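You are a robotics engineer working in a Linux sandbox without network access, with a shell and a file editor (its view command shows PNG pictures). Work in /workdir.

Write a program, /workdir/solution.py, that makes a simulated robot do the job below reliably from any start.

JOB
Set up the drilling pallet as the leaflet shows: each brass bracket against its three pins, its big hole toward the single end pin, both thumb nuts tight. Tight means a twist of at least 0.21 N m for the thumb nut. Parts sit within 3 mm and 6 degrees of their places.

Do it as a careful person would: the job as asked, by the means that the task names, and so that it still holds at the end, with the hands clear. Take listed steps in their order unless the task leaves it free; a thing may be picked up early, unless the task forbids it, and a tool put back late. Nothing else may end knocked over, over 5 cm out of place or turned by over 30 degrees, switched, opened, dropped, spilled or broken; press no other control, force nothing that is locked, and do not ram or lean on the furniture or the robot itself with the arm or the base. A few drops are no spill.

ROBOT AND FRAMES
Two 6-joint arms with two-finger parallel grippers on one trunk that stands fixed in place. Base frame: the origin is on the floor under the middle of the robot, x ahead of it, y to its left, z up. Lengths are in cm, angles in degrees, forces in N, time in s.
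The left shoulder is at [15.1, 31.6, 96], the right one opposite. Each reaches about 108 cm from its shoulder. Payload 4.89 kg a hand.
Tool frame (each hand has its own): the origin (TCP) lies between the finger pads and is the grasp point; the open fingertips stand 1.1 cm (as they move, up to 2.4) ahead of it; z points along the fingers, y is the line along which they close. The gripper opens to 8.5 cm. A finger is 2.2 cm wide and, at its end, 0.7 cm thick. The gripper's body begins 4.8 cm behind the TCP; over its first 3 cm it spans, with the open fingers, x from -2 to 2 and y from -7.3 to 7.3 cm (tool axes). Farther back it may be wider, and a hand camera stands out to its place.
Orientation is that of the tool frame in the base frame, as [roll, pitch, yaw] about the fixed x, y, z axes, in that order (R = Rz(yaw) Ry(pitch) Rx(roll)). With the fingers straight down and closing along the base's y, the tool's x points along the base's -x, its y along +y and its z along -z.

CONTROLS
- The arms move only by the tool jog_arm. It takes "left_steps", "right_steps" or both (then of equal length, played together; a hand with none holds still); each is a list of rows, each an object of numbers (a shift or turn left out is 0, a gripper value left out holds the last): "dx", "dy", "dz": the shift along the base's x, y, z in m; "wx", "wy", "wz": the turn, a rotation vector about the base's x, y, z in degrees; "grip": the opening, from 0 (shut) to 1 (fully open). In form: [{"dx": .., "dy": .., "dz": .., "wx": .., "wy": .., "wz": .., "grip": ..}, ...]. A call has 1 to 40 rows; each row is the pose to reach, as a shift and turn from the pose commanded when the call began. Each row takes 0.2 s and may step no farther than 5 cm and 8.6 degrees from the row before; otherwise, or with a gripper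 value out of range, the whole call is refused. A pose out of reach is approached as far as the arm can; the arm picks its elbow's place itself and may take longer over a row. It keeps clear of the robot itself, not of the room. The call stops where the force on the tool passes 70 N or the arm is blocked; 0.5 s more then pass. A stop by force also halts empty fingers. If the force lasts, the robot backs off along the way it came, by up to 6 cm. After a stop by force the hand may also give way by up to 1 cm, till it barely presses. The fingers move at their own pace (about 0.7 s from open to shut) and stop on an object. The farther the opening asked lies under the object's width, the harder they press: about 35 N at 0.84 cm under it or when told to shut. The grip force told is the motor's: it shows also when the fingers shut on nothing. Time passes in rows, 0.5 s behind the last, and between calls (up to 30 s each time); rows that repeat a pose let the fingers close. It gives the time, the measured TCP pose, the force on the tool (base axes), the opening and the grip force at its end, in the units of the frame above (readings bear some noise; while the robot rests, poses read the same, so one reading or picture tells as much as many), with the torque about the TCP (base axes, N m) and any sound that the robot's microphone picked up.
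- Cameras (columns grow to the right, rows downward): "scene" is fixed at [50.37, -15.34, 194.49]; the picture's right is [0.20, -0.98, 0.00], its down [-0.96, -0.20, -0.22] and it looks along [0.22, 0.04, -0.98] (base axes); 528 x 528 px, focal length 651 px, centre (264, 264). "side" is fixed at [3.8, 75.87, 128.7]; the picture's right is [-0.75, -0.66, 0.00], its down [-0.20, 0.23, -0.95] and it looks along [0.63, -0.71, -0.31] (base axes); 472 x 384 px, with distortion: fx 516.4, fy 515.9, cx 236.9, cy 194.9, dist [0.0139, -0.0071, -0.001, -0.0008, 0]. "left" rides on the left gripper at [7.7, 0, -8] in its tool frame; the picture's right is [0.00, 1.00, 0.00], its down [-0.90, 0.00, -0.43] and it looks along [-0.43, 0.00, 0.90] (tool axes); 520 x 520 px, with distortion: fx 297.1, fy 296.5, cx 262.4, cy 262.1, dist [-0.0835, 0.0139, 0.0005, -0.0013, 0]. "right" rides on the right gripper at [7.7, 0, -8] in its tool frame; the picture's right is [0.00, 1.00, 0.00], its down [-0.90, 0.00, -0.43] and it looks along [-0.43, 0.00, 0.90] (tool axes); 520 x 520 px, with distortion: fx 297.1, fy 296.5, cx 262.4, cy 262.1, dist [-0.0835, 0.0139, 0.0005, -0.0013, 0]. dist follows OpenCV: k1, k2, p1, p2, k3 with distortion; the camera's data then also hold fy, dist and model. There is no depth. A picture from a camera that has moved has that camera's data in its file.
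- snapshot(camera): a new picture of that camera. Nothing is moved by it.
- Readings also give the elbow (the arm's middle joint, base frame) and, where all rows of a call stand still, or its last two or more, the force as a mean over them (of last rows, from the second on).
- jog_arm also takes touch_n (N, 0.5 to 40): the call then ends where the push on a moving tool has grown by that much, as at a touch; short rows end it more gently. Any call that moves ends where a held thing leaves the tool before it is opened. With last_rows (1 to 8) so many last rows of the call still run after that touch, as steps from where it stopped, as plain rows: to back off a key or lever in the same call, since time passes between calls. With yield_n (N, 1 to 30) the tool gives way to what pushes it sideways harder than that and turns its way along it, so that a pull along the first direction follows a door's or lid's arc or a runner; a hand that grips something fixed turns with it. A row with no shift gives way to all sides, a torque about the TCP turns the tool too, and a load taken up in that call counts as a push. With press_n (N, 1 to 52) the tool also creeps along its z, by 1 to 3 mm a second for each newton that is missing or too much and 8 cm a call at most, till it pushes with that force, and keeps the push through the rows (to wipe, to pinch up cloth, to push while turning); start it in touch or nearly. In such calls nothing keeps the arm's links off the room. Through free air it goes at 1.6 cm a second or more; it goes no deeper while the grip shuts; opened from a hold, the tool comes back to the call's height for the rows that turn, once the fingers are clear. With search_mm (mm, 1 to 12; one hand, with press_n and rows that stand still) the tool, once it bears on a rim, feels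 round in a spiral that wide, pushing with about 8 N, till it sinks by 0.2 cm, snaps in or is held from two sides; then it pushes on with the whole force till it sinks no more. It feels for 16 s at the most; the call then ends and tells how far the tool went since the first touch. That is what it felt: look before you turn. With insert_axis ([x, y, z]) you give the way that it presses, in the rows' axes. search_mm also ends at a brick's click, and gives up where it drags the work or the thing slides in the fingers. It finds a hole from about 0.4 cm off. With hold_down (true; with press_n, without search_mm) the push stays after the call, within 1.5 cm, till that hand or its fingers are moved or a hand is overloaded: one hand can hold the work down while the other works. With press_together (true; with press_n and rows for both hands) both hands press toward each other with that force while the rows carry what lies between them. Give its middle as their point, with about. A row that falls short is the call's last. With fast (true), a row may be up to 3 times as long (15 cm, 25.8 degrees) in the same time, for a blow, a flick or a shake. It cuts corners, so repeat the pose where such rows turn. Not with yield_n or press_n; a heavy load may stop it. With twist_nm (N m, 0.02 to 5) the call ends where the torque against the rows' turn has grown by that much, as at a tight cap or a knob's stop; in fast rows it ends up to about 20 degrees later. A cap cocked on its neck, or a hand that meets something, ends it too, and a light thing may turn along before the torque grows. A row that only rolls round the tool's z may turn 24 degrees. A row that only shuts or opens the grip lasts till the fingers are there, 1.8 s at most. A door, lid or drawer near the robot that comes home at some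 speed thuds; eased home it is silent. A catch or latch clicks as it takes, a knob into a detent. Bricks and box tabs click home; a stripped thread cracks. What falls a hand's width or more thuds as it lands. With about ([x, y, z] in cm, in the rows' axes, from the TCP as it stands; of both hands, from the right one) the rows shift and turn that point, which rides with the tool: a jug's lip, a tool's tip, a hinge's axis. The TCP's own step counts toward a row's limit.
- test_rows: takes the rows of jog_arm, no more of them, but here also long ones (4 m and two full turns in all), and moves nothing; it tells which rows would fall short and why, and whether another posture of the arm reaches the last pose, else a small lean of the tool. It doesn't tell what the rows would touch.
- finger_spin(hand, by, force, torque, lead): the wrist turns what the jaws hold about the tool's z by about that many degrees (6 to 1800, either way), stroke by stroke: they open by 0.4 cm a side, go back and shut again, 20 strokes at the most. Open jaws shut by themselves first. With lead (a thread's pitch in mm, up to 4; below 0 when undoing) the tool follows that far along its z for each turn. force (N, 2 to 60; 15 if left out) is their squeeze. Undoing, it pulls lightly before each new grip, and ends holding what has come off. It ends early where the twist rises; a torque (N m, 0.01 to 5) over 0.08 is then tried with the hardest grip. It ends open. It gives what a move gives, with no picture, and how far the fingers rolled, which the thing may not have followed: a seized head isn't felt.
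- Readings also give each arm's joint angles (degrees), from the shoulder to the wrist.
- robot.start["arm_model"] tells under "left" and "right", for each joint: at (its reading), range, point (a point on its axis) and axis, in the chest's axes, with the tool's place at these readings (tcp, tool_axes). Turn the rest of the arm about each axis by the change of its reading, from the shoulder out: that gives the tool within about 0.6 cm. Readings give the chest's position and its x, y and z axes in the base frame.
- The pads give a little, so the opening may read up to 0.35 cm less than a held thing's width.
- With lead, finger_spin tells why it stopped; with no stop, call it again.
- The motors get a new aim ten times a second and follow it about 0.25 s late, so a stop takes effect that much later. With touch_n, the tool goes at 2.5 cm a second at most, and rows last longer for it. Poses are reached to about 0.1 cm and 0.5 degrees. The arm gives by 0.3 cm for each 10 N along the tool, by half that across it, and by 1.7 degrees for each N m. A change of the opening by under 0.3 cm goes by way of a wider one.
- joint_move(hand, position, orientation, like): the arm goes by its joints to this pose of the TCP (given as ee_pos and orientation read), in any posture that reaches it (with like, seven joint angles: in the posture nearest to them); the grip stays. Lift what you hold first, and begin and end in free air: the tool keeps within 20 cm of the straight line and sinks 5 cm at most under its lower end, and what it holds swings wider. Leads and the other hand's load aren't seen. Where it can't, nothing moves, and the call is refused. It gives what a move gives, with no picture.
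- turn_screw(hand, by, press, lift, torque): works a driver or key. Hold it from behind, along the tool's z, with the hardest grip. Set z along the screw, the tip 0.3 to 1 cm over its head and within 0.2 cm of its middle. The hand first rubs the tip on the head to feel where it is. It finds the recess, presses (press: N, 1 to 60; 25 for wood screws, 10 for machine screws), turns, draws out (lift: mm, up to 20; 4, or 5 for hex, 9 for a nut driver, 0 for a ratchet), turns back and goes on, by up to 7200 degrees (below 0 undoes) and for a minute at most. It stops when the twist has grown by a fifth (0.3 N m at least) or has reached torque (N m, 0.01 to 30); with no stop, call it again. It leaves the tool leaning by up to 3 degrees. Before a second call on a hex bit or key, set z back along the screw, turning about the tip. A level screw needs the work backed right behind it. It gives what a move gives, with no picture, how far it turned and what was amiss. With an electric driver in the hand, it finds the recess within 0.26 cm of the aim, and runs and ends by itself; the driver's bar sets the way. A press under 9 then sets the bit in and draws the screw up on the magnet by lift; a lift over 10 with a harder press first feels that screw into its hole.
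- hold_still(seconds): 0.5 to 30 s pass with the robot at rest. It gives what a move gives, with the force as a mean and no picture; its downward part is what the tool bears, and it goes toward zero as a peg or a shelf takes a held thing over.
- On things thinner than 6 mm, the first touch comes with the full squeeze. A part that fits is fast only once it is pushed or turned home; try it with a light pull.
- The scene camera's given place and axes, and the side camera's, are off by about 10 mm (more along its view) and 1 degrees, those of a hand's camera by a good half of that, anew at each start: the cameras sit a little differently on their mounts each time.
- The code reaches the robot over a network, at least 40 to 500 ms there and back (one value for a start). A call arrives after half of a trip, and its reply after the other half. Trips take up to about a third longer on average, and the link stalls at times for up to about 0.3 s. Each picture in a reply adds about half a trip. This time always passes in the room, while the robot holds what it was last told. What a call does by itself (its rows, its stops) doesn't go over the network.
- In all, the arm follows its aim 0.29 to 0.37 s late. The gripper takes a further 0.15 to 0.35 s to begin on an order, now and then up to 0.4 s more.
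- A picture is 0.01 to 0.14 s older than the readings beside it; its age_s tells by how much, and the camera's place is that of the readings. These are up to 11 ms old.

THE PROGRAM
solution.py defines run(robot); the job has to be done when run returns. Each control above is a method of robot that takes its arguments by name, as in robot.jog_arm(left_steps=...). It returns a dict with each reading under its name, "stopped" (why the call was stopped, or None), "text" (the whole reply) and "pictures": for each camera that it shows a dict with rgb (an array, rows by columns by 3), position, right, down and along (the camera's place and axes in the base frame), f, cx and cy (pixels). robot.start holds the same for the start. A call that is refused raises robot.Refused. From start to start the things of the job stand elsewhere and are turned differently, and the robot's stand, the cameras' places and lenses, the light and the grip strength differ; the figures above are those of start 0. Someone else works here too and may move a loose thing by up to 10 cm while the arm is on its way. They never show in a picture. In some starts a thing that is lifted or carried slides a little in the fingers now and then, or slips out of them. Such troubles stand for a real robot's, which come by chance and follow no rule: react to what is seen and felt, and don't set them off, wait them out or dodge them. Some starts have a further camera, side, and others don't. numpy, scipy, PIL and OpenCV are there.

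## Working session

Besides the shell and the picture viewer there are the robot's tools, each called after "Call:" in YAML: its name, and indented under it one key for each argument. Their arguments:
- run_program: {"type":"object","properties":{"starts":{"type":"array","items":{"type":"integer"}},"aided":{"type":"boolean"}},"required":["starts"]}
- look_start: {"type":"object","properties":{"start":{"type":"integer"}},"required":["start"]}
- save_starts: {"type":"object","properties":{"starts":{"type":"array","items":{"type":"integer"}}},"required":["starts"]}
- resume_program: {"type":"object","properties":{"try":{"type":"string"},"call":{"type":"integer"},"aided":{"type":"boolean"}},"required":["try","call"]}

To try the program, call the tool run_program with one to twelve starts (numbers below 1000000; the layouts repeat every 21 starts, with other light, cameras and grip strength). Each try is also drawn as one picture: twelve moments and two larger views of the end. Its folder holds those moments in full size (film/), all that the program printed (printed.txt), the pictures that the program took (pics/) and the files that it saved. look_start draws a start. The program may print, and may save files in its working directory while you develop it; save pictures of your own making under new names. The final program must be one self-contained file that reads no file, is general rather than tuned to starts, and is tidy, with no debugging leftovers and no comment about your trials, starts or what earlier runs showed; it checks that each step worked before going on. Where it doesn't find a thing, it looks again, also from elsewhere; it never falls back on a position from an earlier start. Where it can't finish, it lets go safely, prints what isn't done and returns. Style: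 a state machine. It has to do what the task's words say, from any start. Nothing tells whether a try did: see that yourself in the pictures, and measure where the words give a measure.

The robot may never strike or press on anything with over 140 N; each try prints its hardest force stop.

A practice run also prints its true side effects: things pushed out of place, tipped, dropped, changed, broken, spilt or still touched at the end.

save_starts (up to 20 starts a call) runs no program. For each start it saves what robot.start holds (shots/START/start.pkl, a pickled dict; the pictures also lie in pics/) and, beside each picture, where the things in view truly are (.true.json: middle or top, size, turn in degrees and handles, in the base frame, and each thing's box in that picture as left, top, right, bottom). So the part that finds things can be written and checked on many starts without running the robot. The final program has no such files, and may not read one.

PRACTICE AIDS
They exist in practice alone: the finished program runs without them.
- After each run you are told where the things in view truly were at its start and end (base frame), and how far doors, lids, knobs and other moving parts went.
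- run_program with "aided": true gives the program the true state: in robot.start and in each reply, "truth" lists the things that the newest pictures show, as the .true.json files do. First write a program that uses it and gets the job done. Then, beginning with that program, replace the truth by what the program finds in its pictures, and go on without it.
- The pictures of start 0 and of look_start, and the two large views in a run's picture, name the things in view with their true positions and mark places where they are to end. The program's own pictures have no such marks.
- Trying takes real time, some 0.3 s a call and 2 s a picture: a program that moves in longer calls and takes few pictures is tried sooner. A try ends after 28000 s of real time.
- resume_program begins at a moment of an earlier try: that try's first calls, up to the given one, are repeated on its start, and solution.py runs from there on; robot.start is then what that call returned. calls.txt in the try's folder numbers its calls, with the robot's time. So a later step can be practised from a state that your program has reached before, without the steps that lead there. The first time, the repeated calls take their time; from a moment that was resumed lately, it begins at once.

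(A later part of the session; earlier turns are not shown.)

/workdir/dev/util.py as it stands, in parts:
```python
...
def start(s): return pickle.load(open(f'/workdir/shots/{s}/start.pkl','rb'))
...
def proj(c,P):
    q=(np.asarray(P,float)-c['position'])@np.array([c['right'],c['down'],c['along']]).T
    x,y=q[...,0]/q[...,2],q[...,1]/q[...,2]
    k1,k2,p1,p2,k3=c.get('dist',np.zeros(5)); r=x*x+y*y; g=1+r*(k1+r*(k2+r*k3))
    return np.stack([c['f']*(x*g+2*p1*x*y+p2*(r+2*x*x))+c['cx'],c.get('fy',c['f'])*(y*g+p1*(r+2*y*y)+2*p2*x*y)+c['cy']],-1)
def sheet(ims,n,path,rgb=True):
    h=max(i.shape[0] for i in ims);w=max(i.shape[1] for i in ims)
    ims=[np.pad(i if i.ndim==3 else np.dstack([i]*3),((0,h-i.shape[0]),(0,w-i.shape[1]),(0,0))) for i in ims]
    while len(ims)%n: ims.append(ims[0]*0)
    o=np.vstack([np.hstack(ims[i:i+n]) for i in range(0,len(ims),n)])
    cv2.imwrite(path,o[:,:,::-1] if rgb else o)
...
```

View /workdir/v/a.png

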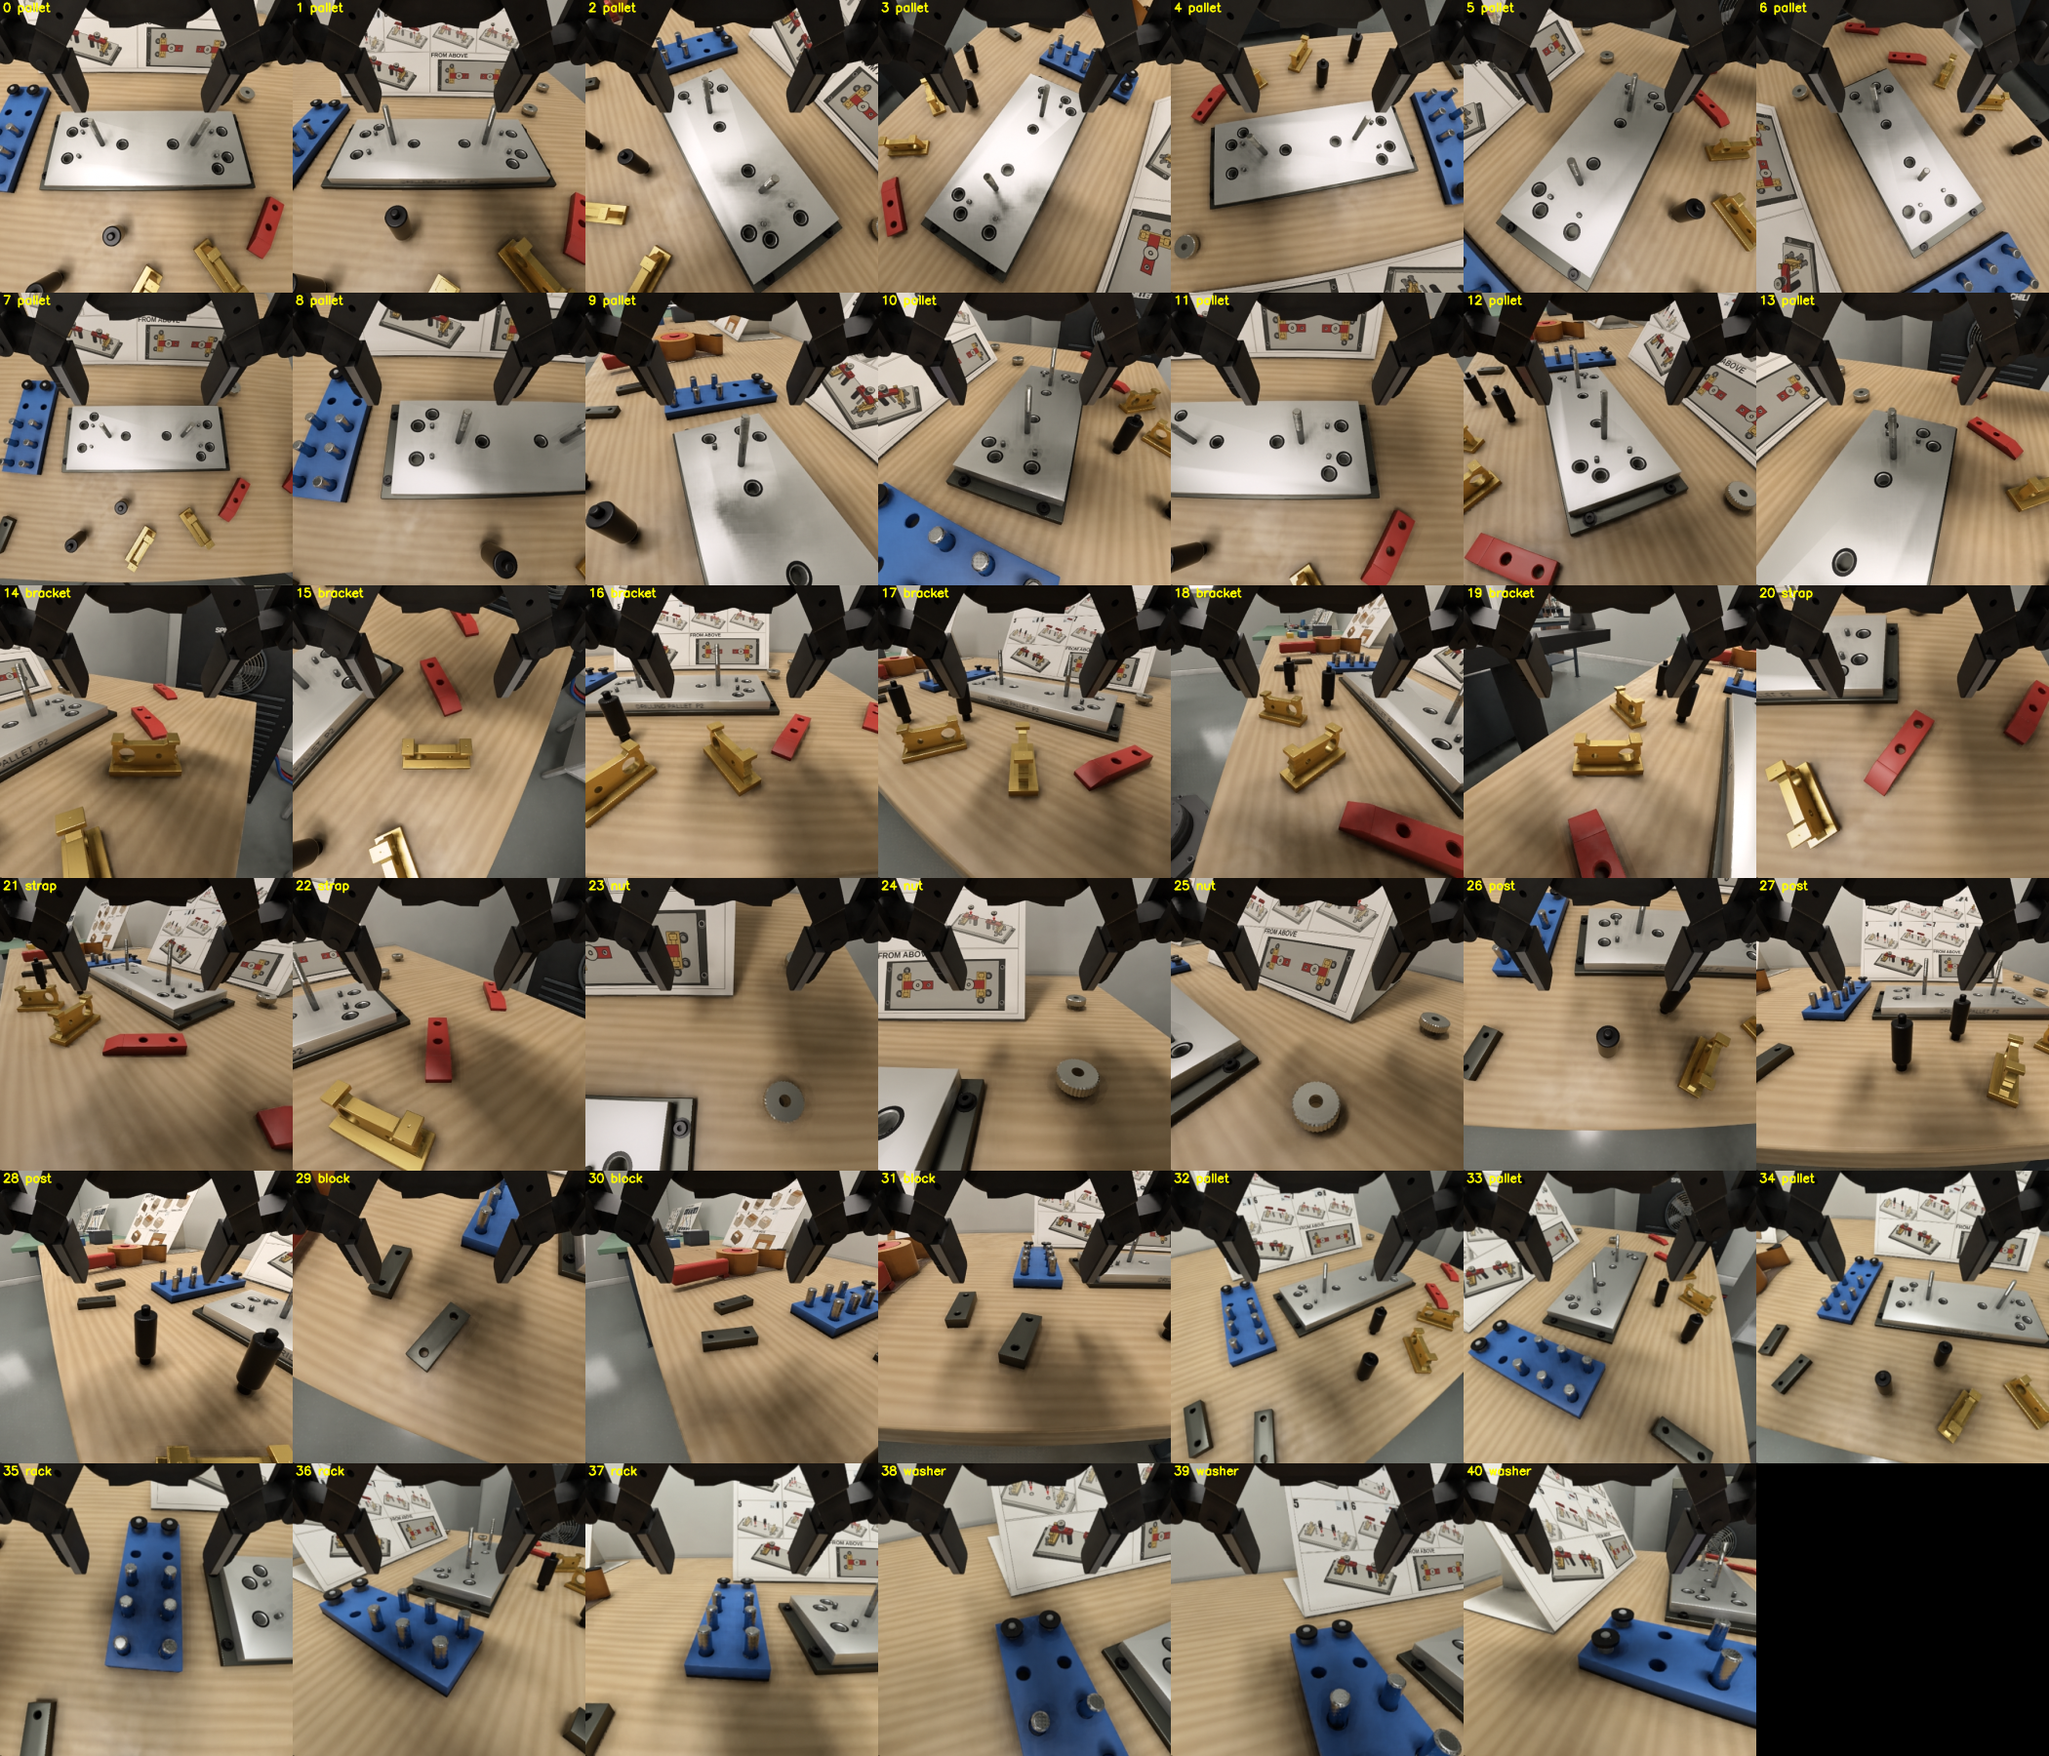

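```bash
cd /workdir; cp runs/005_start15/log.pkl dev/log15.pkl; python3 - <<'EOF'
import sys; sys.path.insert(0,'/workdir/dev')
from util import *
log=pickle.load(open('dev/log15.pkl','rb'))
def Z(i,x,y,w=160):
    # x,y in sheet-tile coords (296 px)
    im=log[i][3]['rgb'][::-1,::-1]; x=int(x*520/296-w/2);y=int(y*520/296-w/2)
    return cv2.resize(im[max(y,0):y+w,max(x,0):x+w],(480,480),interpolation=cv2.INTER_CUBIC)
sheet([Z(14,146,170),Z(19,146,172),Z(17,146,178),Z(15,146,170),Z(21,146,168),Z(20,146,168),Z(24,200,200,110),Z(27,146,165,130),Z(29,146,168),Z(40,50,170,100),Z(40,140,190,130),Z(12,130,165,130)],4,'v/a.png')
EOF
```

```text
(no output)
```

View /workdir/v/a.png

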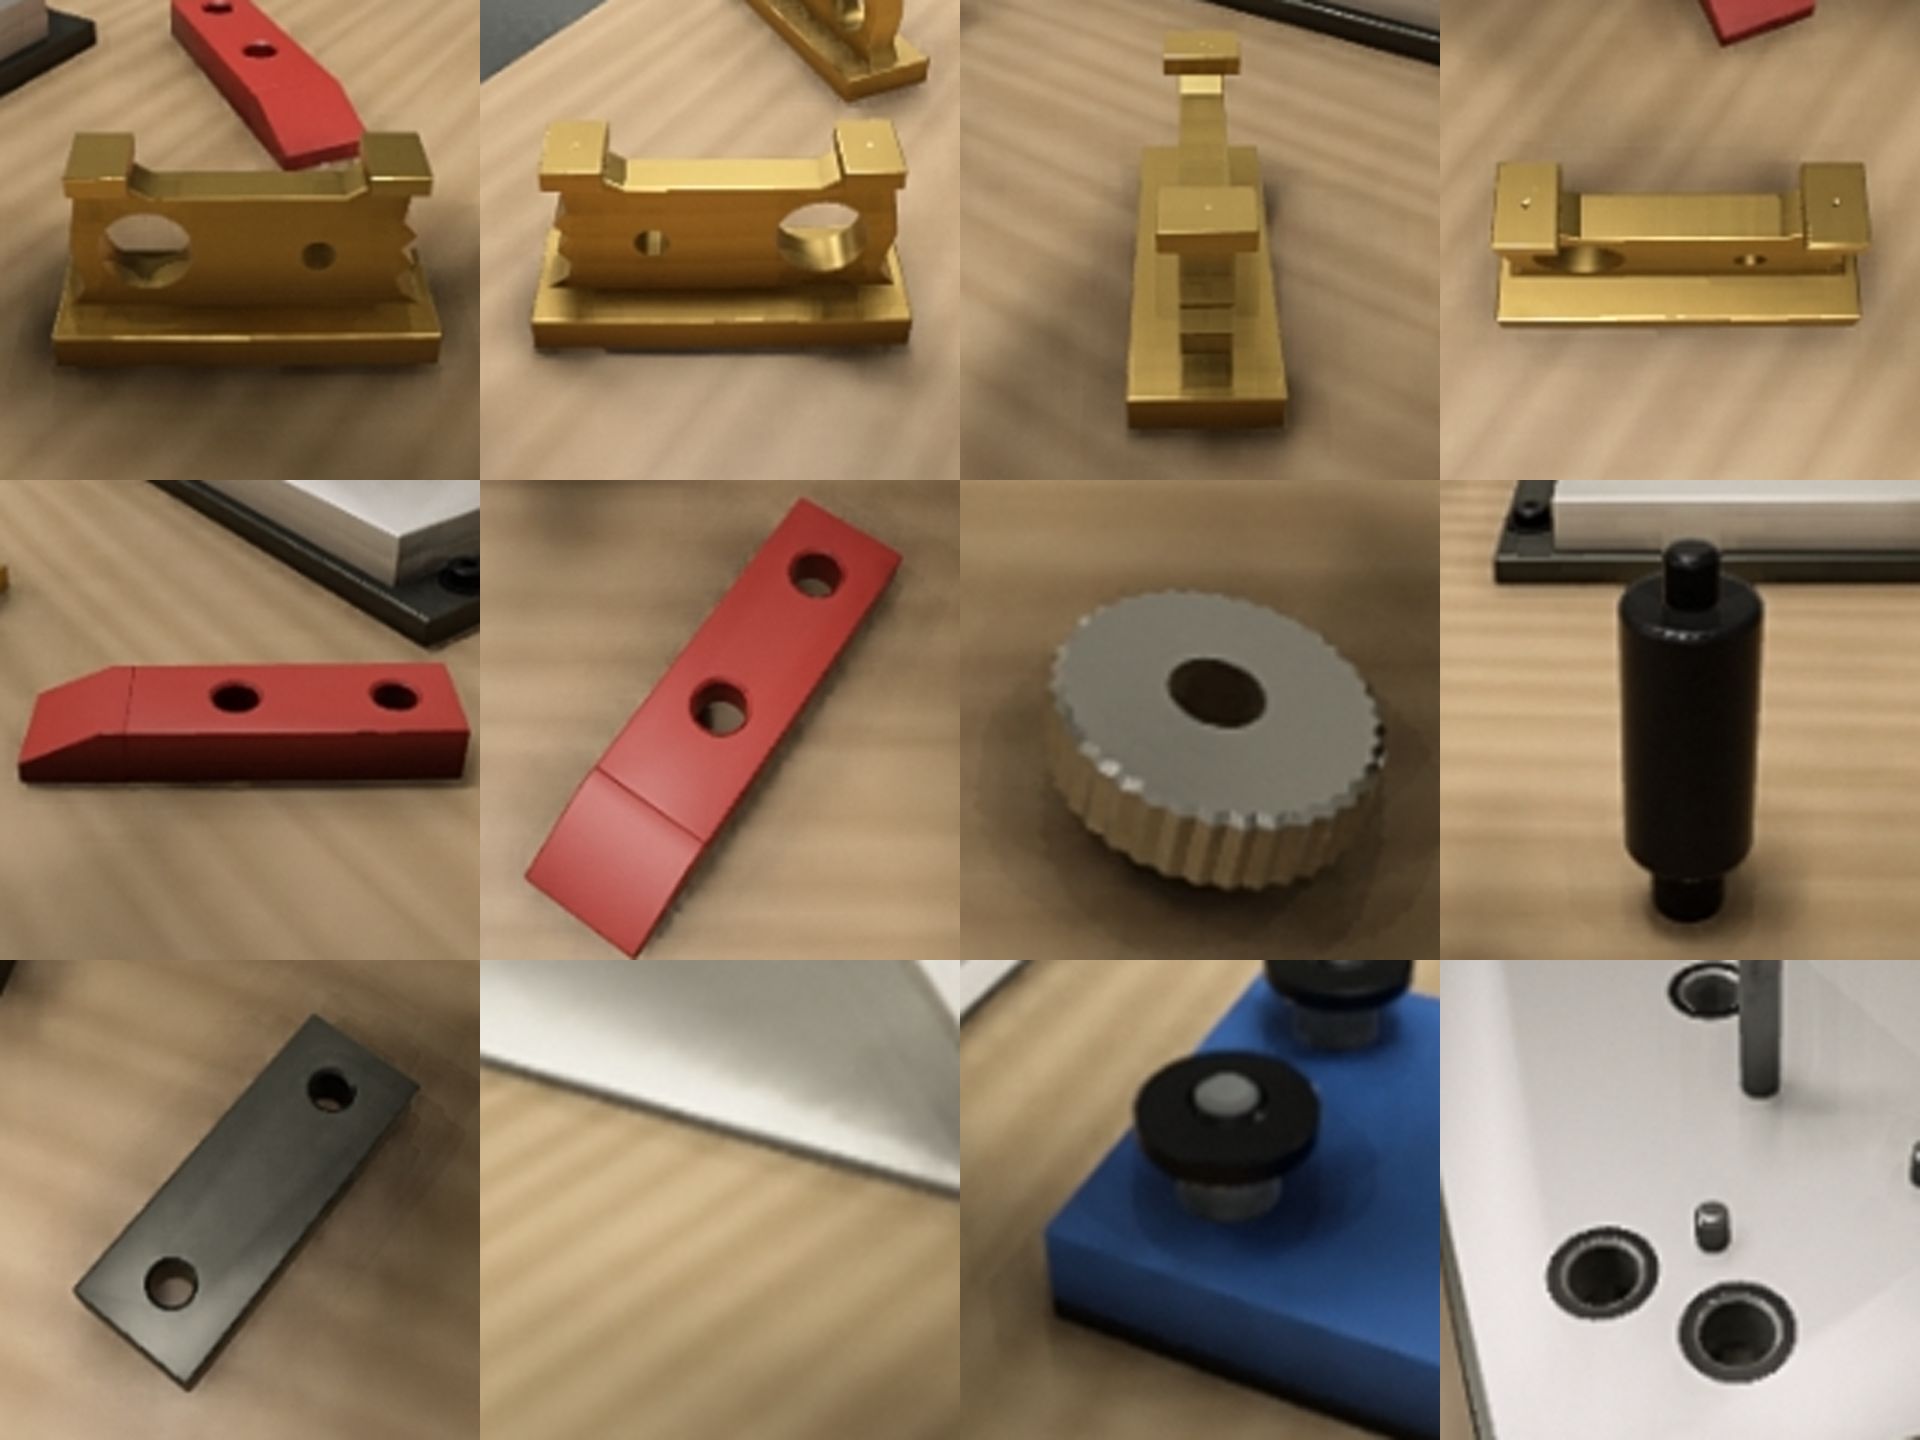

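```bash
cd /workdir; cat > dev/cal0.py <<'EOF'
import sys; sys.path.insert(0,'/workdir/dev')
from util import *
from scipy.optimize import least_squares
from scipy.spatial.transform import Rotation as Rot
from scipy import ndimage as ndi
log=pickle.load(open('/workdir/dev/log15.pkl','rb'))
# mount consistency
for side in('right','left'):
    M=[]
    for tag,s,r,p in log:
        if s!=side: continue
        R=Rot.from_euler('xyz',r[s+'_orientation'],degrees=True).as_matrix()
        Rc=np.array([p['right'],p['down'],p['along']]).T
        M.append(np.r_[R.T@(p['position']-r[s+'_ee_pos']),Rc.T@(r[s+'_ee_pos']-p['position']),R.T@p['along'],R.T@p['right']])
    M=np.array(M);print(side,M.mean(0).round(4).tolist(),M.std(0))
def cam(p,d,intr=(0,0,0,0)):
    Rc=np.array([p['right'],p['down'],p['along']]).T
    c=dict(p);c['position']=p['position']+Rc@d[:3]
    Rc=Rc@Rot.from_rotvec(d[3:6],degrees=True).as_matrix();c['right'],c['down'],c['along']=Rc.T
    c['cx']=p['cx']+intr[0];c['cy']=p['cy']+intr[1];c['f']=p['f']+intr[2];c['fy']=p['fy']+intr[2];c['dist']=p['dist']+np.array([intr[3],0,0,0,0])
    return c
def pal(q,L):
    return np.asarray(L)@(Rot.from_euler('z',q[3],degrees=True).as_matrix()).T+q[:3]
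def holes(g):
    h=np.array([[g[0],0,0],[g[1],g[2],0],[g[1],-g[3],0],[g[4],-g[5],0]]);return np.vstack([h,-h])
def gray(p): return p['rgb'].astype(np.float32).mean(2)
def samp(im,uv): return ndi.map_coordinates(im,[uv[...,1],uv[...,0]],order=1,mode='nearest')
def coarse(c,P,w):
    s=np.arange(-w-1.3,w+1.3,.05);X,Y=np.meshgrid(s,s,indexing='ij')
    o=samp(gray(c),proj(c,P+np.stack([X,Y,X*0],-1))).astype(np.float32)
    t=np.arange(-26,27)*.05;T=(np.hypot(*np.meshgrid(t,t))>.95).astype(np.float32)
    m=cv2.matchTemplate(o,T,cv2.TM_CCOEFF_NORMED);i,j=np.unravel_index(m.argmax(),m.shape)
    return P+[s[i+26],s[j+26],0],m.max()
def fine(c,P):
    a=np.arange(48)*2*np.pi/48;n=np.c_[np.cos(a),np.sin(a),a*0];rs=np.arange(.75,1.2,.01)
    for it in range(3):
        pr=samp(gray(c),proj(c,P+n[:,None]*rs[None,:,None]))
        g=ndi.gaussian_filter1d(pr,4,axis=1,order=1,mode='nearest');r=rs[g.argmax(1)]
        f=least_squares(lambda x:n[:,:2]@x[:2]+x[2]-r,[0,0,.95],loss='cauchy',f_scale=.02)
        P=P+[*f.x[:2],0]
    return P,f.x[2],(abs(f.fun)<.04).mean()
x=np.r_[np.zeros(12),84.3,-21,76.5,-90, 3.7,11.6,2.2,2.2,9.8,3.9, 0,0,0,0]
def parts(x): return {'right':x[:6],'left':x[6:12]},x[12:16],x[16:22],x[22:26]
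for rnd,w in enumerate((1.3,.6,.3,.3)):
    D,q,g,intr=parts(x);obs=[]
    for i,(tag,s,r,p) in enumerate(log):
        if tag!='pallet':continue
        c=cam(p,D[s],intr)
        for k,P in enumerate(pal(q,holes(g))):
            uv=proj(c,P)
            if uv.min()<15 or uv.max()>505: continue
            P,sc=coarse(c,P,w);P,rad,inl=fine(c,P)
            if sc>.6 and inl>.8: obs.append((i,k,proj(c,P),rad))
    def res(x):
        D,q,g,intr=parts(x);H=pal(q,holes(g));cs={i:cam(log[i][3],D[log[i][1]],intr) for i in set(o[0] for o in obs)}
        return np.r_[np.concatenate([proj(cs[i],H[k])-uv for i,k,uv,_ in obs]),x[:12]*.05,intr*(1000 if rnd<3 else .01)]
    f=least_squares(res,x,loss='cauchy',f_scale=3 if rnd==0 else .5);x=f.x
    print(len(obs),'rad',np.median([o[3] for o in obs]),'rms',np.sqrt(np.mean(f.fun**2)),np.median(abs(f.fun)));print(*parts(x),sep='\n')
r=f.fun[:2*len(obs)].reshape(-1,2)
for i in sorted(set(o[0] for o in obs)):
    m=np.array([o[0]==i for o in obs]);print(i,m.sum(),r[m].mean(0),r[m].std(0))
print(np.sqrt(np.diag(np.linalg.inv(f.jac.T@f.jac)))*.2)
D,q,g,intr=parts(x)
pickle.dump(([cam(p,D[s],intr) for tag,s,r,p in log],q),open('/workdir/dev/cams15.pkl','wb'))
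EOF
python3 dev/cal0.py
```

```text
right [7.685, -0.0029, -7.9879, 0.011, 3.5011, 10.5168, -0.4302, -0.0008, 0.9027, -0.0002, 1.0, 0.0009] [0.018 0.021 0.013 0.02  0.018 0.016 0.001 0.001 0.    0.001 0.    0.001]
left [7.7723, 0.0078, -8.0112, 0.0012, 3.5607, 10.5788, -0.431, -0.001, 0.9024, 0.0001, 1.0, 0.0012] [0.006 0.05  0.022 0.046 0.01  0.019 0.001 0.001 0.    0.    0.    0.001]
99 rad 0.8909878197334686 rms 2.5628752065832345 0.10618476576910041
{'right': array([ 0.25 , -0.014, -0.764,  0.269, -0.912,  0.177]), 'left': array([ 0.153, -0.069, -0.668,  0.198, -0.272,  0.123])}
[ 84.504 -21.566  76.219 -90.028]
[ 3.801 11.825  2.203  2.2    9.998  3.928]
[-0. -0.  0.  0.]
99 rad 0.9305815970704567 rms 0.1694928813911532 0.10093487459056405
{'right': array([ 0.243,  0.005, -0.775,  0.297, -0.9  ,  0.169]), 'left': array([ 0.079, -0.057, -0.701,  0.2  , -0.159,  0.112])}
[ 84.505 -21.569  76.237 -90.016]
[ 3.799 11.825  2.201  2.197  9.997  3.927]
[-0. -0.  0.  0.]
99 rad 0.9298803707347894 rms 0.169712804292059 0.0988004091551744
{'right': array([ 0.243,  0.007, -0.775,  0.3  , -0.9  ,  0.169]), 'left': array([ 0.078, -0.063, -0.703,  0.189, -0.157,  0.104])}
[ 84.505 -21.569  76.237 -90.017]
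[ 3.799 11.825  2.201  2.196  9.997  3.927]
[-0. -0.  0.  0.]
99 rad 0.9298492817778599 rms 0.1655800766130661 0.09982874881129078
{'right': array([ 0.226, -0.006, -0.79 ,  0.378, -1.022,  0.183]), 'left': array([-0.005, -0.088, -0.727,  0.255, -0.187,  0.111])}
[ 84.506 -21.57   76.227 -90.023]
[ 3.8   11.825  2.201  2.197  9.995  3.927]
[-0.897 -0.52   0.296  0.   ]
0 7 [ 0.099 -0.075] [0.06  0.032]
1 8 [-0.148  0.031] [0.073 0.105]
2 7 [ 0.139 -0.151] [0.029 0.083]
3 7 [0.043 0.04 ] [0.04  0.133]
4 8 [-0.151  0.034] [0.05  0.128]
5 7 [0.024 0.009] [0.082 0.12 ]
6 7 [ 0.004 -0.058] [0.061 0.186]
7 8 [-0.     0.026] [0.051 0.041]
8 5 [ 0.068 -0.054] [0.025 0.052]
9 3 [0.094 0.092] [0.028 0.045]
10 4 [0.135 0.276] [0.065 0.239]
11 6 [0.077 0.178] [0.059 0.051]
12 5 [-0.169 -0.061] [0.056 0.133]
13 4 [-0.181 -0.163] [0.09  0.107]
32 3 [-0.014 -0.242] [0.161 0.137]
33 3 [ 0.562 -0.045] [0.247 0.107]
34 7 [-0.217  0.101] [0.278 0.098]
[0.011 0.019 0.045 0.105 0.057 0.023 0.168 0.102 0.091 0.209 0.274 0.04  0.002 0.002 0.015 0.048 0.004 0.005 0.01  0.01  0.006 0.009 0.369 0.585 0.556 0.001]
```

```bash
cd /workdir; python3 - <<'EOF'
import sys; sys.path.insert(0,'/workdir/dev')
from util import *
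from scipy.spatial.transform import Rotation as Rot
log=pickle.load(open('/workdir/dev/log15.pkl','rb'))
al=np.array([-0.431,0,0.9024]);al/=np.linalg.norm(al);ri=np.array([0,1.,0]);M=np.array([ri,np.cross(al,ri),al]).T
def show(r,p,s,tag):
    R=Rot.from_euler('xyz',r[s+'_orientation'],degrees=True).as_matrix()
    Rc=np.array([p['right'],p['down'],p['along']]).T
    Rt=Rc@M.T
    print(tag,s,r[s+'_ee_pos'],r[s+'_orientation'],p['position']-r[s+'_ee_pos']-Rt@[7.7,0,-8],Rot.from_matrix(Rt@R.T).as_rotvec(degrees=True),Rot.from_matrix(R.T@Rt).as_rotvec(degrees=True))
for tag,s,r,p in log[:12]+log[32:]: show(r,p,s,tag)
for k in range(8):
    d=start(k)
    for s in('left','right'): show(d,d['pictures'][s],s,k)
EOF
```

```text
pallet right [81.85, -20.96, 90.22] [179.8, -0.4, -180.0] [ 0.016 -0.033 -0.012] [-0.082 -0.013 -0.069] [ 0.081 -0.013  0.07 ]
pallet right [77.19, -21.07, 88.43] [-179.9, 19.3, 180.0] [ 0.031 -0.01  -0.017] [-0.114  0.008 -0.033] [ 0.119  0.008 -0.006]
pallet right [83.41, -22.4, 88.31] [179.9, -0.4, -120.0] [ 0.038 -0.004 -0.012] [-0.072  0.01   0.005] [ 0.027  0.067 -0.004]
pallet right [85.57, -23.19, 90.21] [-179.9, -0.3, -60.1] [ 0.018 -0.028 -0.023] [-0.101 -0.019 -0.006] [-0.034  0.097  0.006]
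pallet right [85.65, -21.21, 90.34] [-179.8, -5.7, -10.0] [ 0.018 -0.035 -0.012] [-0.081 -0.047  0.017] [-0.07   0.06  -0.025]
pallet right [82.93, -18.62, 88.21] [-179.8, 4.8, 120.0] [ 0.012 -0.019 -0.   ] [-0.052 -0.016 -0.056] [ 0.016 -0.053  0.055]
pallet right [85.26, -19.28, 92.23] [179.8, -5.5, 60.0] [ 0.022 -0.006  0.01 ] [-0.011 -0.009 -0.051] [-0.018 -0.005  0.05 ]
pallet right [82.66, -20.96, 96.26] [-179.9, -10.5, 179.7] [-0.008 -0.003 -0.016] [-0.088  0.067 -0.028] [0.082 0.066 0.044]
pallet right [84.38, -12.11, 86.25] [179.9, -0.6, -179.9] [ 0.018 -0.034 -0.037] [-0.09   0.056 -0.064] [0.089 0.056 0.065]
pallet right [83.24, -14.57, 85.69] [180.0, 19.8, -110.0] [ 0.033  0.001 -0.037] [-0.12  -0.018 -0.04 ] [0.068 0.107 0.018]
pallet right [83.28, -9.46, 85.81] [180.0, 19.4, 110.0] [-0.007 -0.004 -0.023] [-0.023 -0.02  -0.008] [-0.008 -0.028  0.011]
pallet right [84.36, -29.97, 86.19] [-180.0, -0.3, -180.0] [-0.006 -0.016 -0.005] [-0.106  0.031 -0.008] [0.106 0.031 0.009]
pallet left [70.26, -4.41, 92.14] [-180.0, 19.5, 150.1] [-0.077  0.021  0.   ] [-0.042  0.015 -0.036] [ 0.054 -0.008  0.019]
pallet left [76.69, -0.7, 90.9] [179.9, 19.5, 110.1] [-0.096  0.052  0.005] [0.009 0.035 0.008] [ 0.026  0.02  -0.018]
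pallet left [70.3, -11.84, 93.09] [-180.0, 14.6, -170.3] [-0.089  0.05  -0.016] [-0.072  0.018 -0.049] [0.079 0.03  0.03 ]
rack left [84.35, 2.15, 83.03] [-179.8, -0.5, -179.7] [-0.07   0.036 -0.026] [-0.066 -0.002  0.019] [ 0.066 -0.002 -0.018]
rack left [80.86, 2.01, 83.74] [179.9, 29.5, 120.0] [-0.049  0.029 -0.029] [-0.036  0.041 -0.001] [ 0.047 -0.011 -0.025]
rack left [79.64, 1.94, 84.15] [-180.0, 36.4, 179.9] [-0.087  0.036 -0.007] [-0.098  0.038 -0.061] [ 0.115  0.038 -0.009]
washer left [95.66, 1.67, 84.67] [179.6, 15.9, 160.9] [-0.065  0.039 -0.022] [-0.098  0.016 -0.023] [ 0.101 -0.017 -0.005]
washer left [92.81, 2.95, 85.17] [-179.6, 36.4, 160.2] [-0.055  0.05  -0.044] [-0.088  0.06  -0.037] [ 0.105  0.026 -0.032]
washer left [95.53, 2.05, 83.19] [179.8, 36.4, 110.0] [-0.083  0.031 -0.025] [-0.081  0.006 -0.018] [ 0.038 -0.074 -0.006]
0 left [42.4, 55.94, 111.55] [-180.0, 0.0, -180.0] [-0.108  0.045 -0.029] [ 0.053 -0.013 -0.018] [-0.053 -0.013  0.018]
0 right [65.63, -35.9, 104.07] [-179.8, 0.1, -180.0] [ 0.006  0.007 -0.015] [ 0.065  0.062 -0.028] [-0.065  0.062  0.028]
1 left [54.8, 11.72, 109.52] [180.0, 0.0, 180.0] [-0.041 -0.101 -0.04 ] [ 0.003  0.074 -0.081] [-0.003  0.074  0.081]
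1 right [60.96, -28.53, 109.65] [-180.0, 0.0, 179.9] [-0.011  0.013 -0.02 ] [0.025 0.074 0.016] [-0.025  0.074 -0.016]
2 left [55.37, 8.62, 108.41] [180.0, 0.0, 180.0] [-0.085 -0.011 -0.035] [0.031 0.036 0.038] [-0.031  0.036 -0.038]
2 right [53.09, -34.7, 104.67] [-180.0, 0.0, 180.0] [-0.014  0.037 -0.014] [0.015 0.031 0.039] [-0.015  0.031 -0.039]
3 left [55.33, 8.92, 106.44] [-180.0, 0.0, -180.0] [ 0.081  0.012 -0.018] [-0.068  0.062  0.087] [ 0.068  0.062 -0.087]
3 right [61.05, -42.23, 112.33] [180.0, 0.0, -180.0] [-0.027 -0.01  -0.016] [-0.064  0.049  0.072] [ 0.064  0.049 -0.072]
4 left [53.61, 16.37, 111.92] [180.0, 0.0, -180.0] [ 0.066 -0.022 -0.043] [ 0.069  0.023 -0.011] [-0.069  0.023  0.011]
4 right [64.29, -30.42, 107.42] [-180.0, 0.0, 180.0] [-0.025 -0.002 -0.025] [ 0.068  0.036 -0.006] [-0.068  0.036  0.006]
5 left [61.93, 30.52, 111.48] [180.0, 0.0, -180.0] [ 0.015  0.093 -0.006] [ 0.071 -0.031 -0.051] [-0.071 -0.031  0.051]
5 right [61.84, -20.68, 108.31] [-180.0, 0.0, -180.0] [ 0.002 -0.005  0.012] [ 0.096 -0.015 -0.06 ] [-0.096 -0.015  0.06 ]
6 left [58.2, 19.77, 111.02] [-180.0, 0.0, 180.0] [-0.037 -0.142 -0.036] [ 0.002  0.12  -0.023] [-0.002  0.12   0.023]
6 right [53.34, -17.19, 108.43] [-180.0, 0.0, 180.0] [-0.009  0.015 -0.017] [-0.006  0.131 -0.028] [0.006 0.131 0.028]
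7 left [54.16, 14.44, 105.82] [-180.0, 0.0, -180.0] [ 0.082 -0.011 -0.049] [0.027 0.064 0.039] [-0.027  0.064 -0.039]
7 right [60.52, -35.04, 111.61] [-180.0, 0.0, -180.0] [ 0.009  0.015 -0.01 ] [0.069 0.074 0.037] [-0.069  0.074 -0.037]
```

```bash
cd /workdir; cat > dev/meas.py <<'EOF'
import sys; sys.path.insert(0,'/workdir/dev')
from util import *
cams,q=pickle.load(open('/workdir/dev/cams15.pkl','rb'))
def rect(c,o,ex,ey,xr,yr,k=70):
    xs=np.arange(xr[0],xr[1],1/k);ys=np.arange(yr[1],yr[0],-1/k);X,Y=np.meshgrid(xs,ys)
    uv=proj(c,np.array(o)+X[...,None]*ex+Y[...,None]*ey).astype(np.float32)
    im=cv2.remap(c['rgb'],uv[...,0],uv[...,1],cv2.INTER_CUBIC);im=(255*(im/255.)**.7).astype(np.uint8);ov=im.copy()
    for x in np.arange(np.ceil(xr[0]*2)/2,xr[1],.5):
        u=int(round((x-xr[0])*k));cv2.line(ov,(u,0),(u,9999),(0,255,255) if x%1==0 else (0,120,255),1)
        if x%1==0: cv2.putText(im,f'{x:.0f}',(u+2,12),0,.45,(0,0,0),1)
    for y in np.arange(np.ceil(yr[0]*2)/2,yr[1],.5):
        v=int(round((yr[1]-y)*k));cv2.line(ov,(0,v),(9999,v),(0,255,255) if y%1==0 else (0,120,255),1)
        if y%1==0: cv2.putText(im,f'{y:.0f}',(2,v-2),0,.45,(0,0,0),1)
    return cv2.addWeighted(im,.7,ov,.3,0)
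def d(a): return np.array([np.cos(np.radians(a)),np.sin(np.radians(a)),0])
Z=np.array([0,0,1.])
def facing(c,o,xr,yr,k=70):
    v=np.array(o)-c['position'];a=np.degrees(np.arctan2(v[1],v[0]));print('elev',np.degrees(np.arctan2(-v[2],np.hypot(*v[:2]))),np.linalg.norm(v))
    return rect(c,o,d(a-90),Z,xr,yr,k)
def P(x,y,z=0): return q[:3]+d(q[3])*x+d(q[3]+90)*y+Z*z
if __name__=='__main__':
    b=np.array([68.1,-30.1,74]);s=np.array([72.5,-37.8,74]);
    sheet([rect(cams[14],b-d(-57)*.4,d(-57+90),Z,(-4.5,4.5),(-1.5,5.5)),rect(cams[15],b+Z*3.6,d(33),-d(-57),(-4.5,4.5),(-3,3)),
      rect(cams[14],b-d(-57)*1.2,d(-57+90),Z,(-4.5,4.5),(-1.5,5.5)),
      rect(cams[20],s+Z*1.2,d(-35),d(55),(-4.5,4.5),(-3,3)),rect(cams[21],s-d(55)*1.1,d(-35),Z,(-4.5,4.5),(-2,4)),
      rect(cams[29],[66.6,4.6,75.2],d(-19),d(71),(-4.5,4.5),(-3,3)),
      np.hstack([facing(cams[27],[72.4,-17.5,74],(-2,2),(-1,8)),facing(cams[16],P(6.8,0),(-2,2),(-1,8))]),
      rect(cams[11],P(0,0),d(q[3]),d(q[3]+90),(5.5,17),(-7,4),55),
      np.hstack([facing(cams[12],P(6.8,0),(-2,2),(-1,8)),facing(cams[14],P(10,-2),(-2,2),(-1,8))]),
      ],3,'/workdir/v/a.png')
EOF
python3 dev/meas.py
```

```text
elev 31.873644448797265 23.737116690866053
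elev 20.154219577130682 29.665936409768957
elev 45.653976290949224 21.16904086212015
elev 20.90006661636552 25.70888680320478
```

View /workdir/v/a.png

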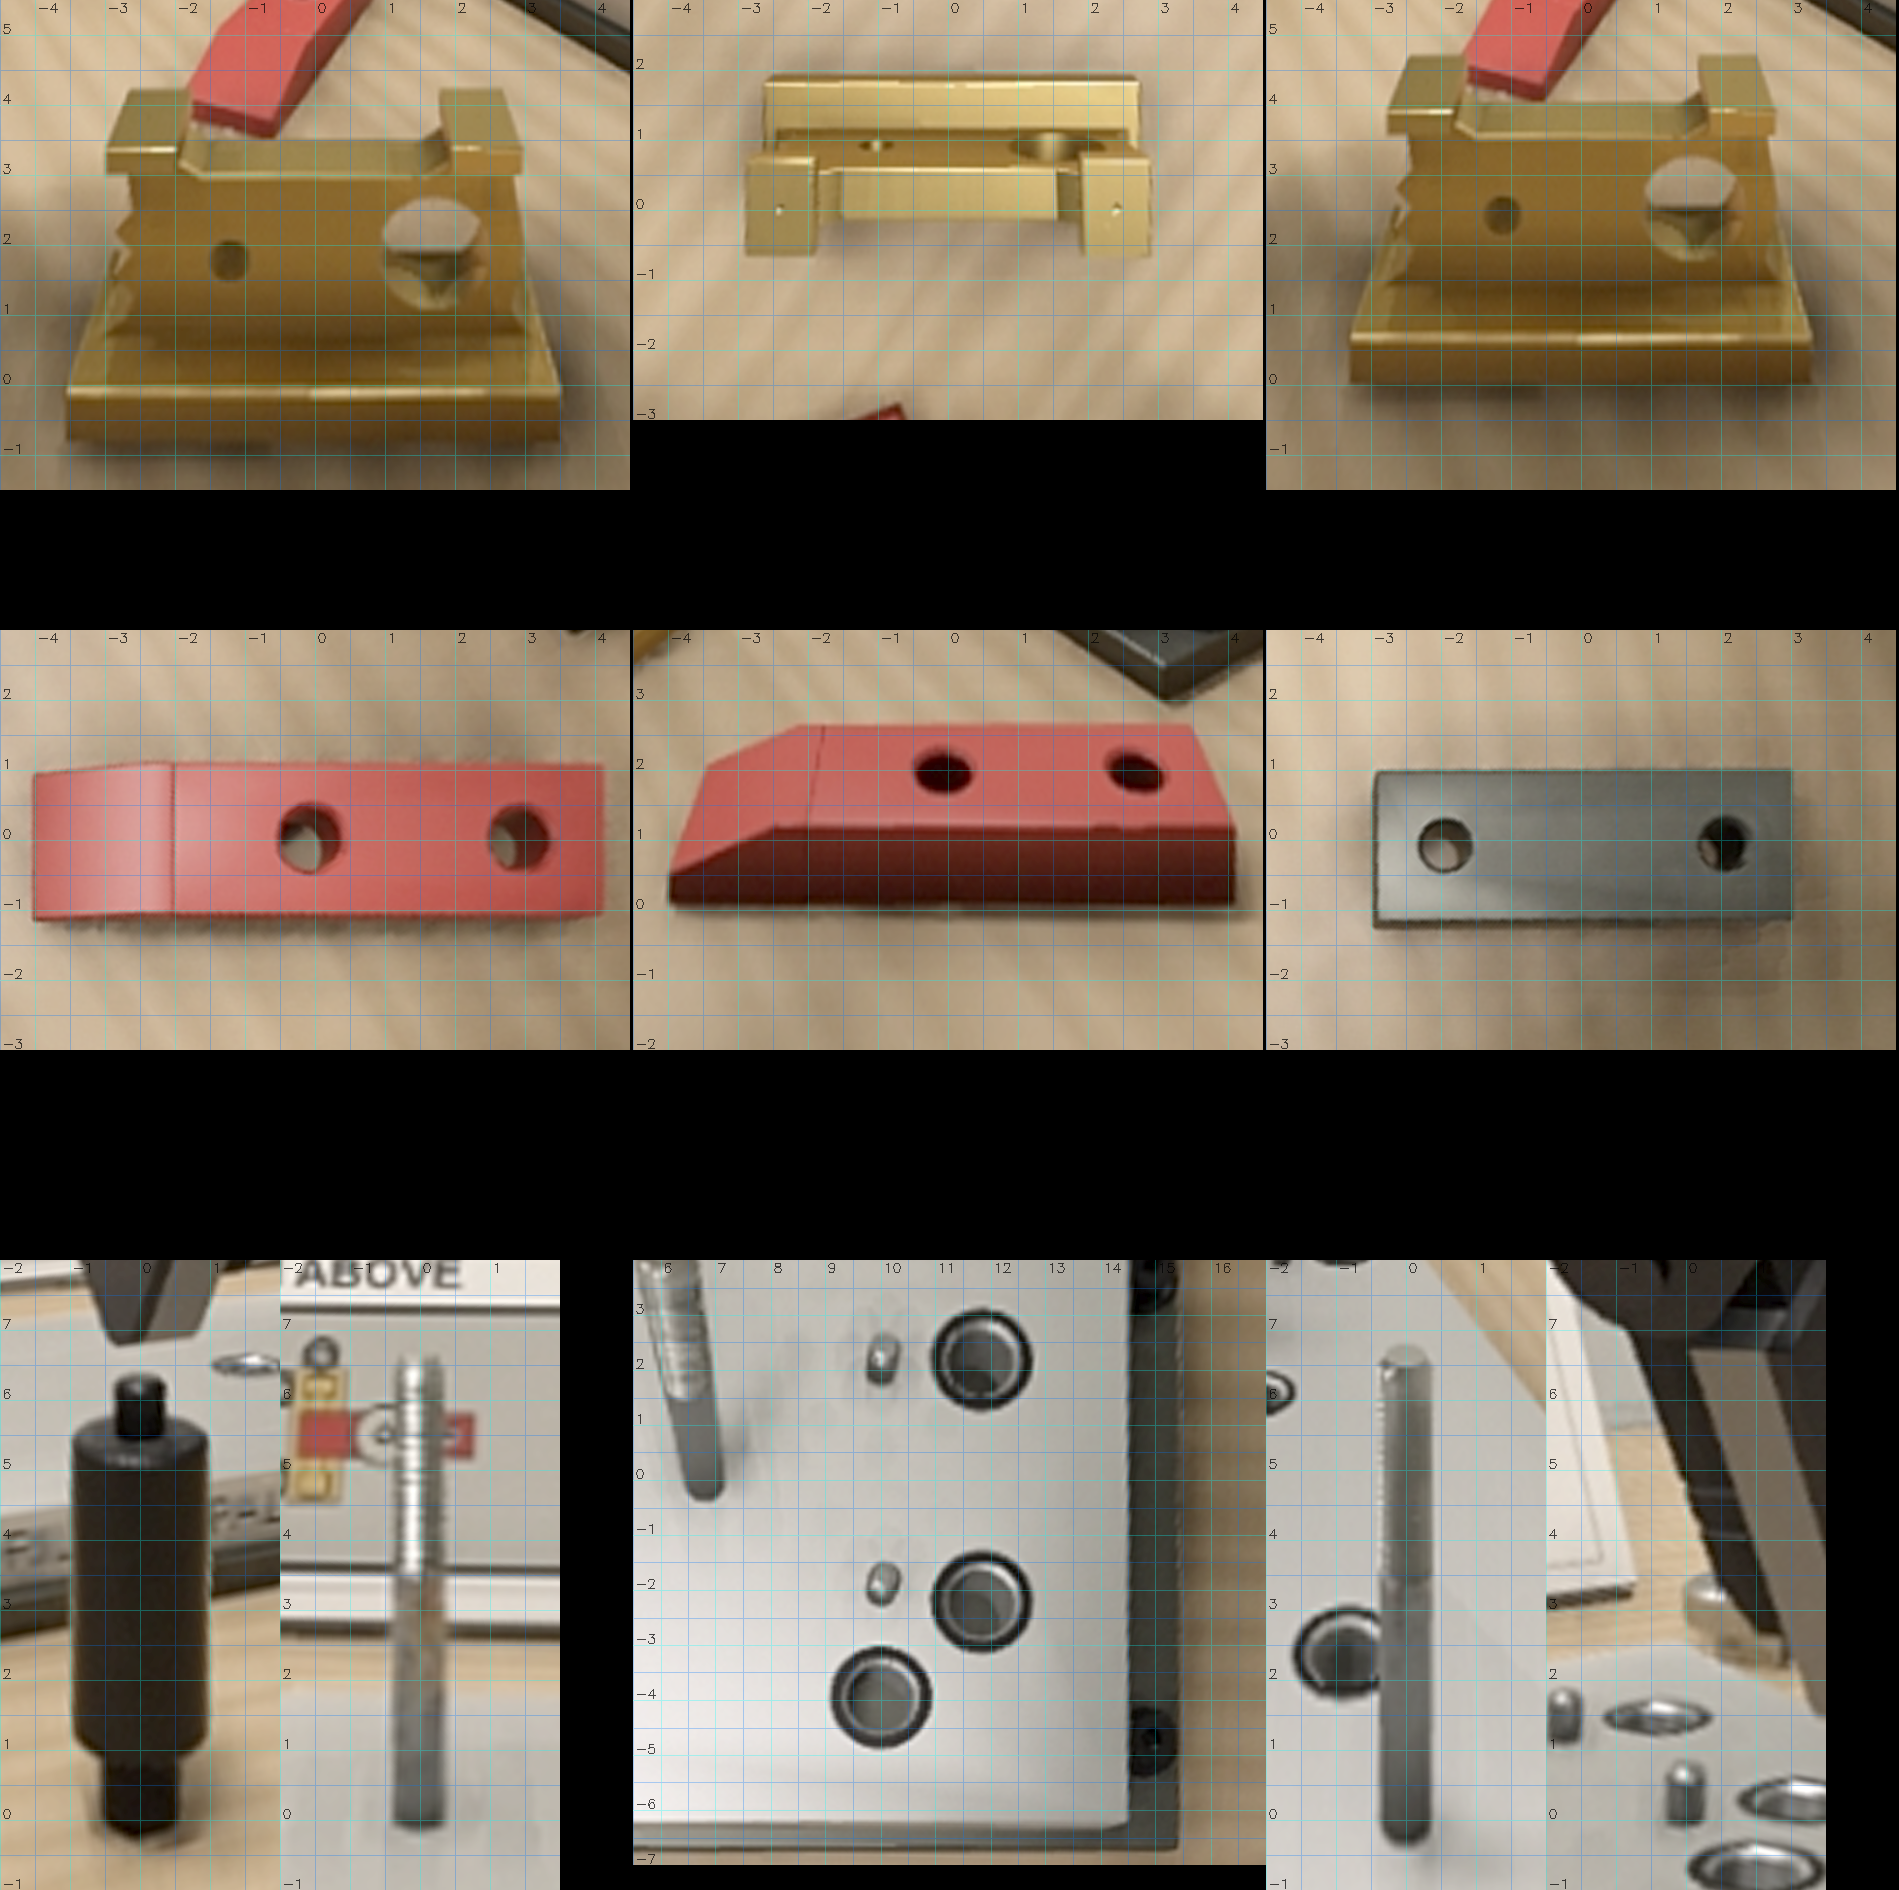

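```bash
cd /workdir; python3 - <<'EOF'
import sys; sys.path.insert(0,'/workdir/dev')
from meas import *
from scipy.optimize import least_squares
def tri(obs,x0):
    f=least_squares(lambda x:np.concatenate([proj(cams[i],x)-(519-np.array(uv)*520/296) for i,uv in obs]),x0);print(f.x,f.fun);return f.x
n=tri([(23,(201.5,225)),(24,(202,196)),(25,(146.5,225))],[95,-41,76])
n0=np.r_[n[:2],74]
R0=np.array([83.15,1.9,74]);a=-4
sheet([np.hstack([facing(cams[21],n0,(-2,2),(-2,5)),facing(cams[16],n0,(-2,2),(-2,5))]),
 np.hstack([facing(cams[24],n0,(-2,2),(-2,5)),rect(cams[23],n,d(-90),d(0),(-2,2),(-3.5,3.5))]),
 np.hstack([facing(cams[40],[95.6,3,74],(-2,2),(-1,6)),facing(cams[28],[79.2,.2,74],(-2,2),(-1,6))]),
 rect(cams[35],R0+Z*1.6,d(a),d(a+90),(-7,15),(-8,8),28),
 rect(cams[9],R0-d(a+90)*3.5,d(a),Z,(-7,15),(-2,6),28),
 rect(cams[7],P(0,0),d(q[3]),d(q[3]+90),(-17,17),(-8,8),18),
 rect(cams[16],P(0,-6.2),d(q[3]),Z,(9,18),(-3,2)),
 rect(cams[12],P(14.5,0),d(q[3]+90),Z,(-7.5,1.5),(-5,2)),
 rect(cams[12],P(0,0,-1.6),d(q[3]),d(q[3]+90),(10,19),(-8,-1)),
 ],3,'/workdir/v/a.png')
EOF
```

```text
[ 90.701 -44.316  75.811] [-0.343  0.299  0.564  0.544  0.309 -0.708]
elev 22.658867612172397 28.738308793546718
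elev 18.639536512278166 38.94880743254286
elev 47.67498542137695 13.980311053880506
elev 46.174486664991015 15.640383425536879
elev 24.09522105323763 30.49232073584038
```

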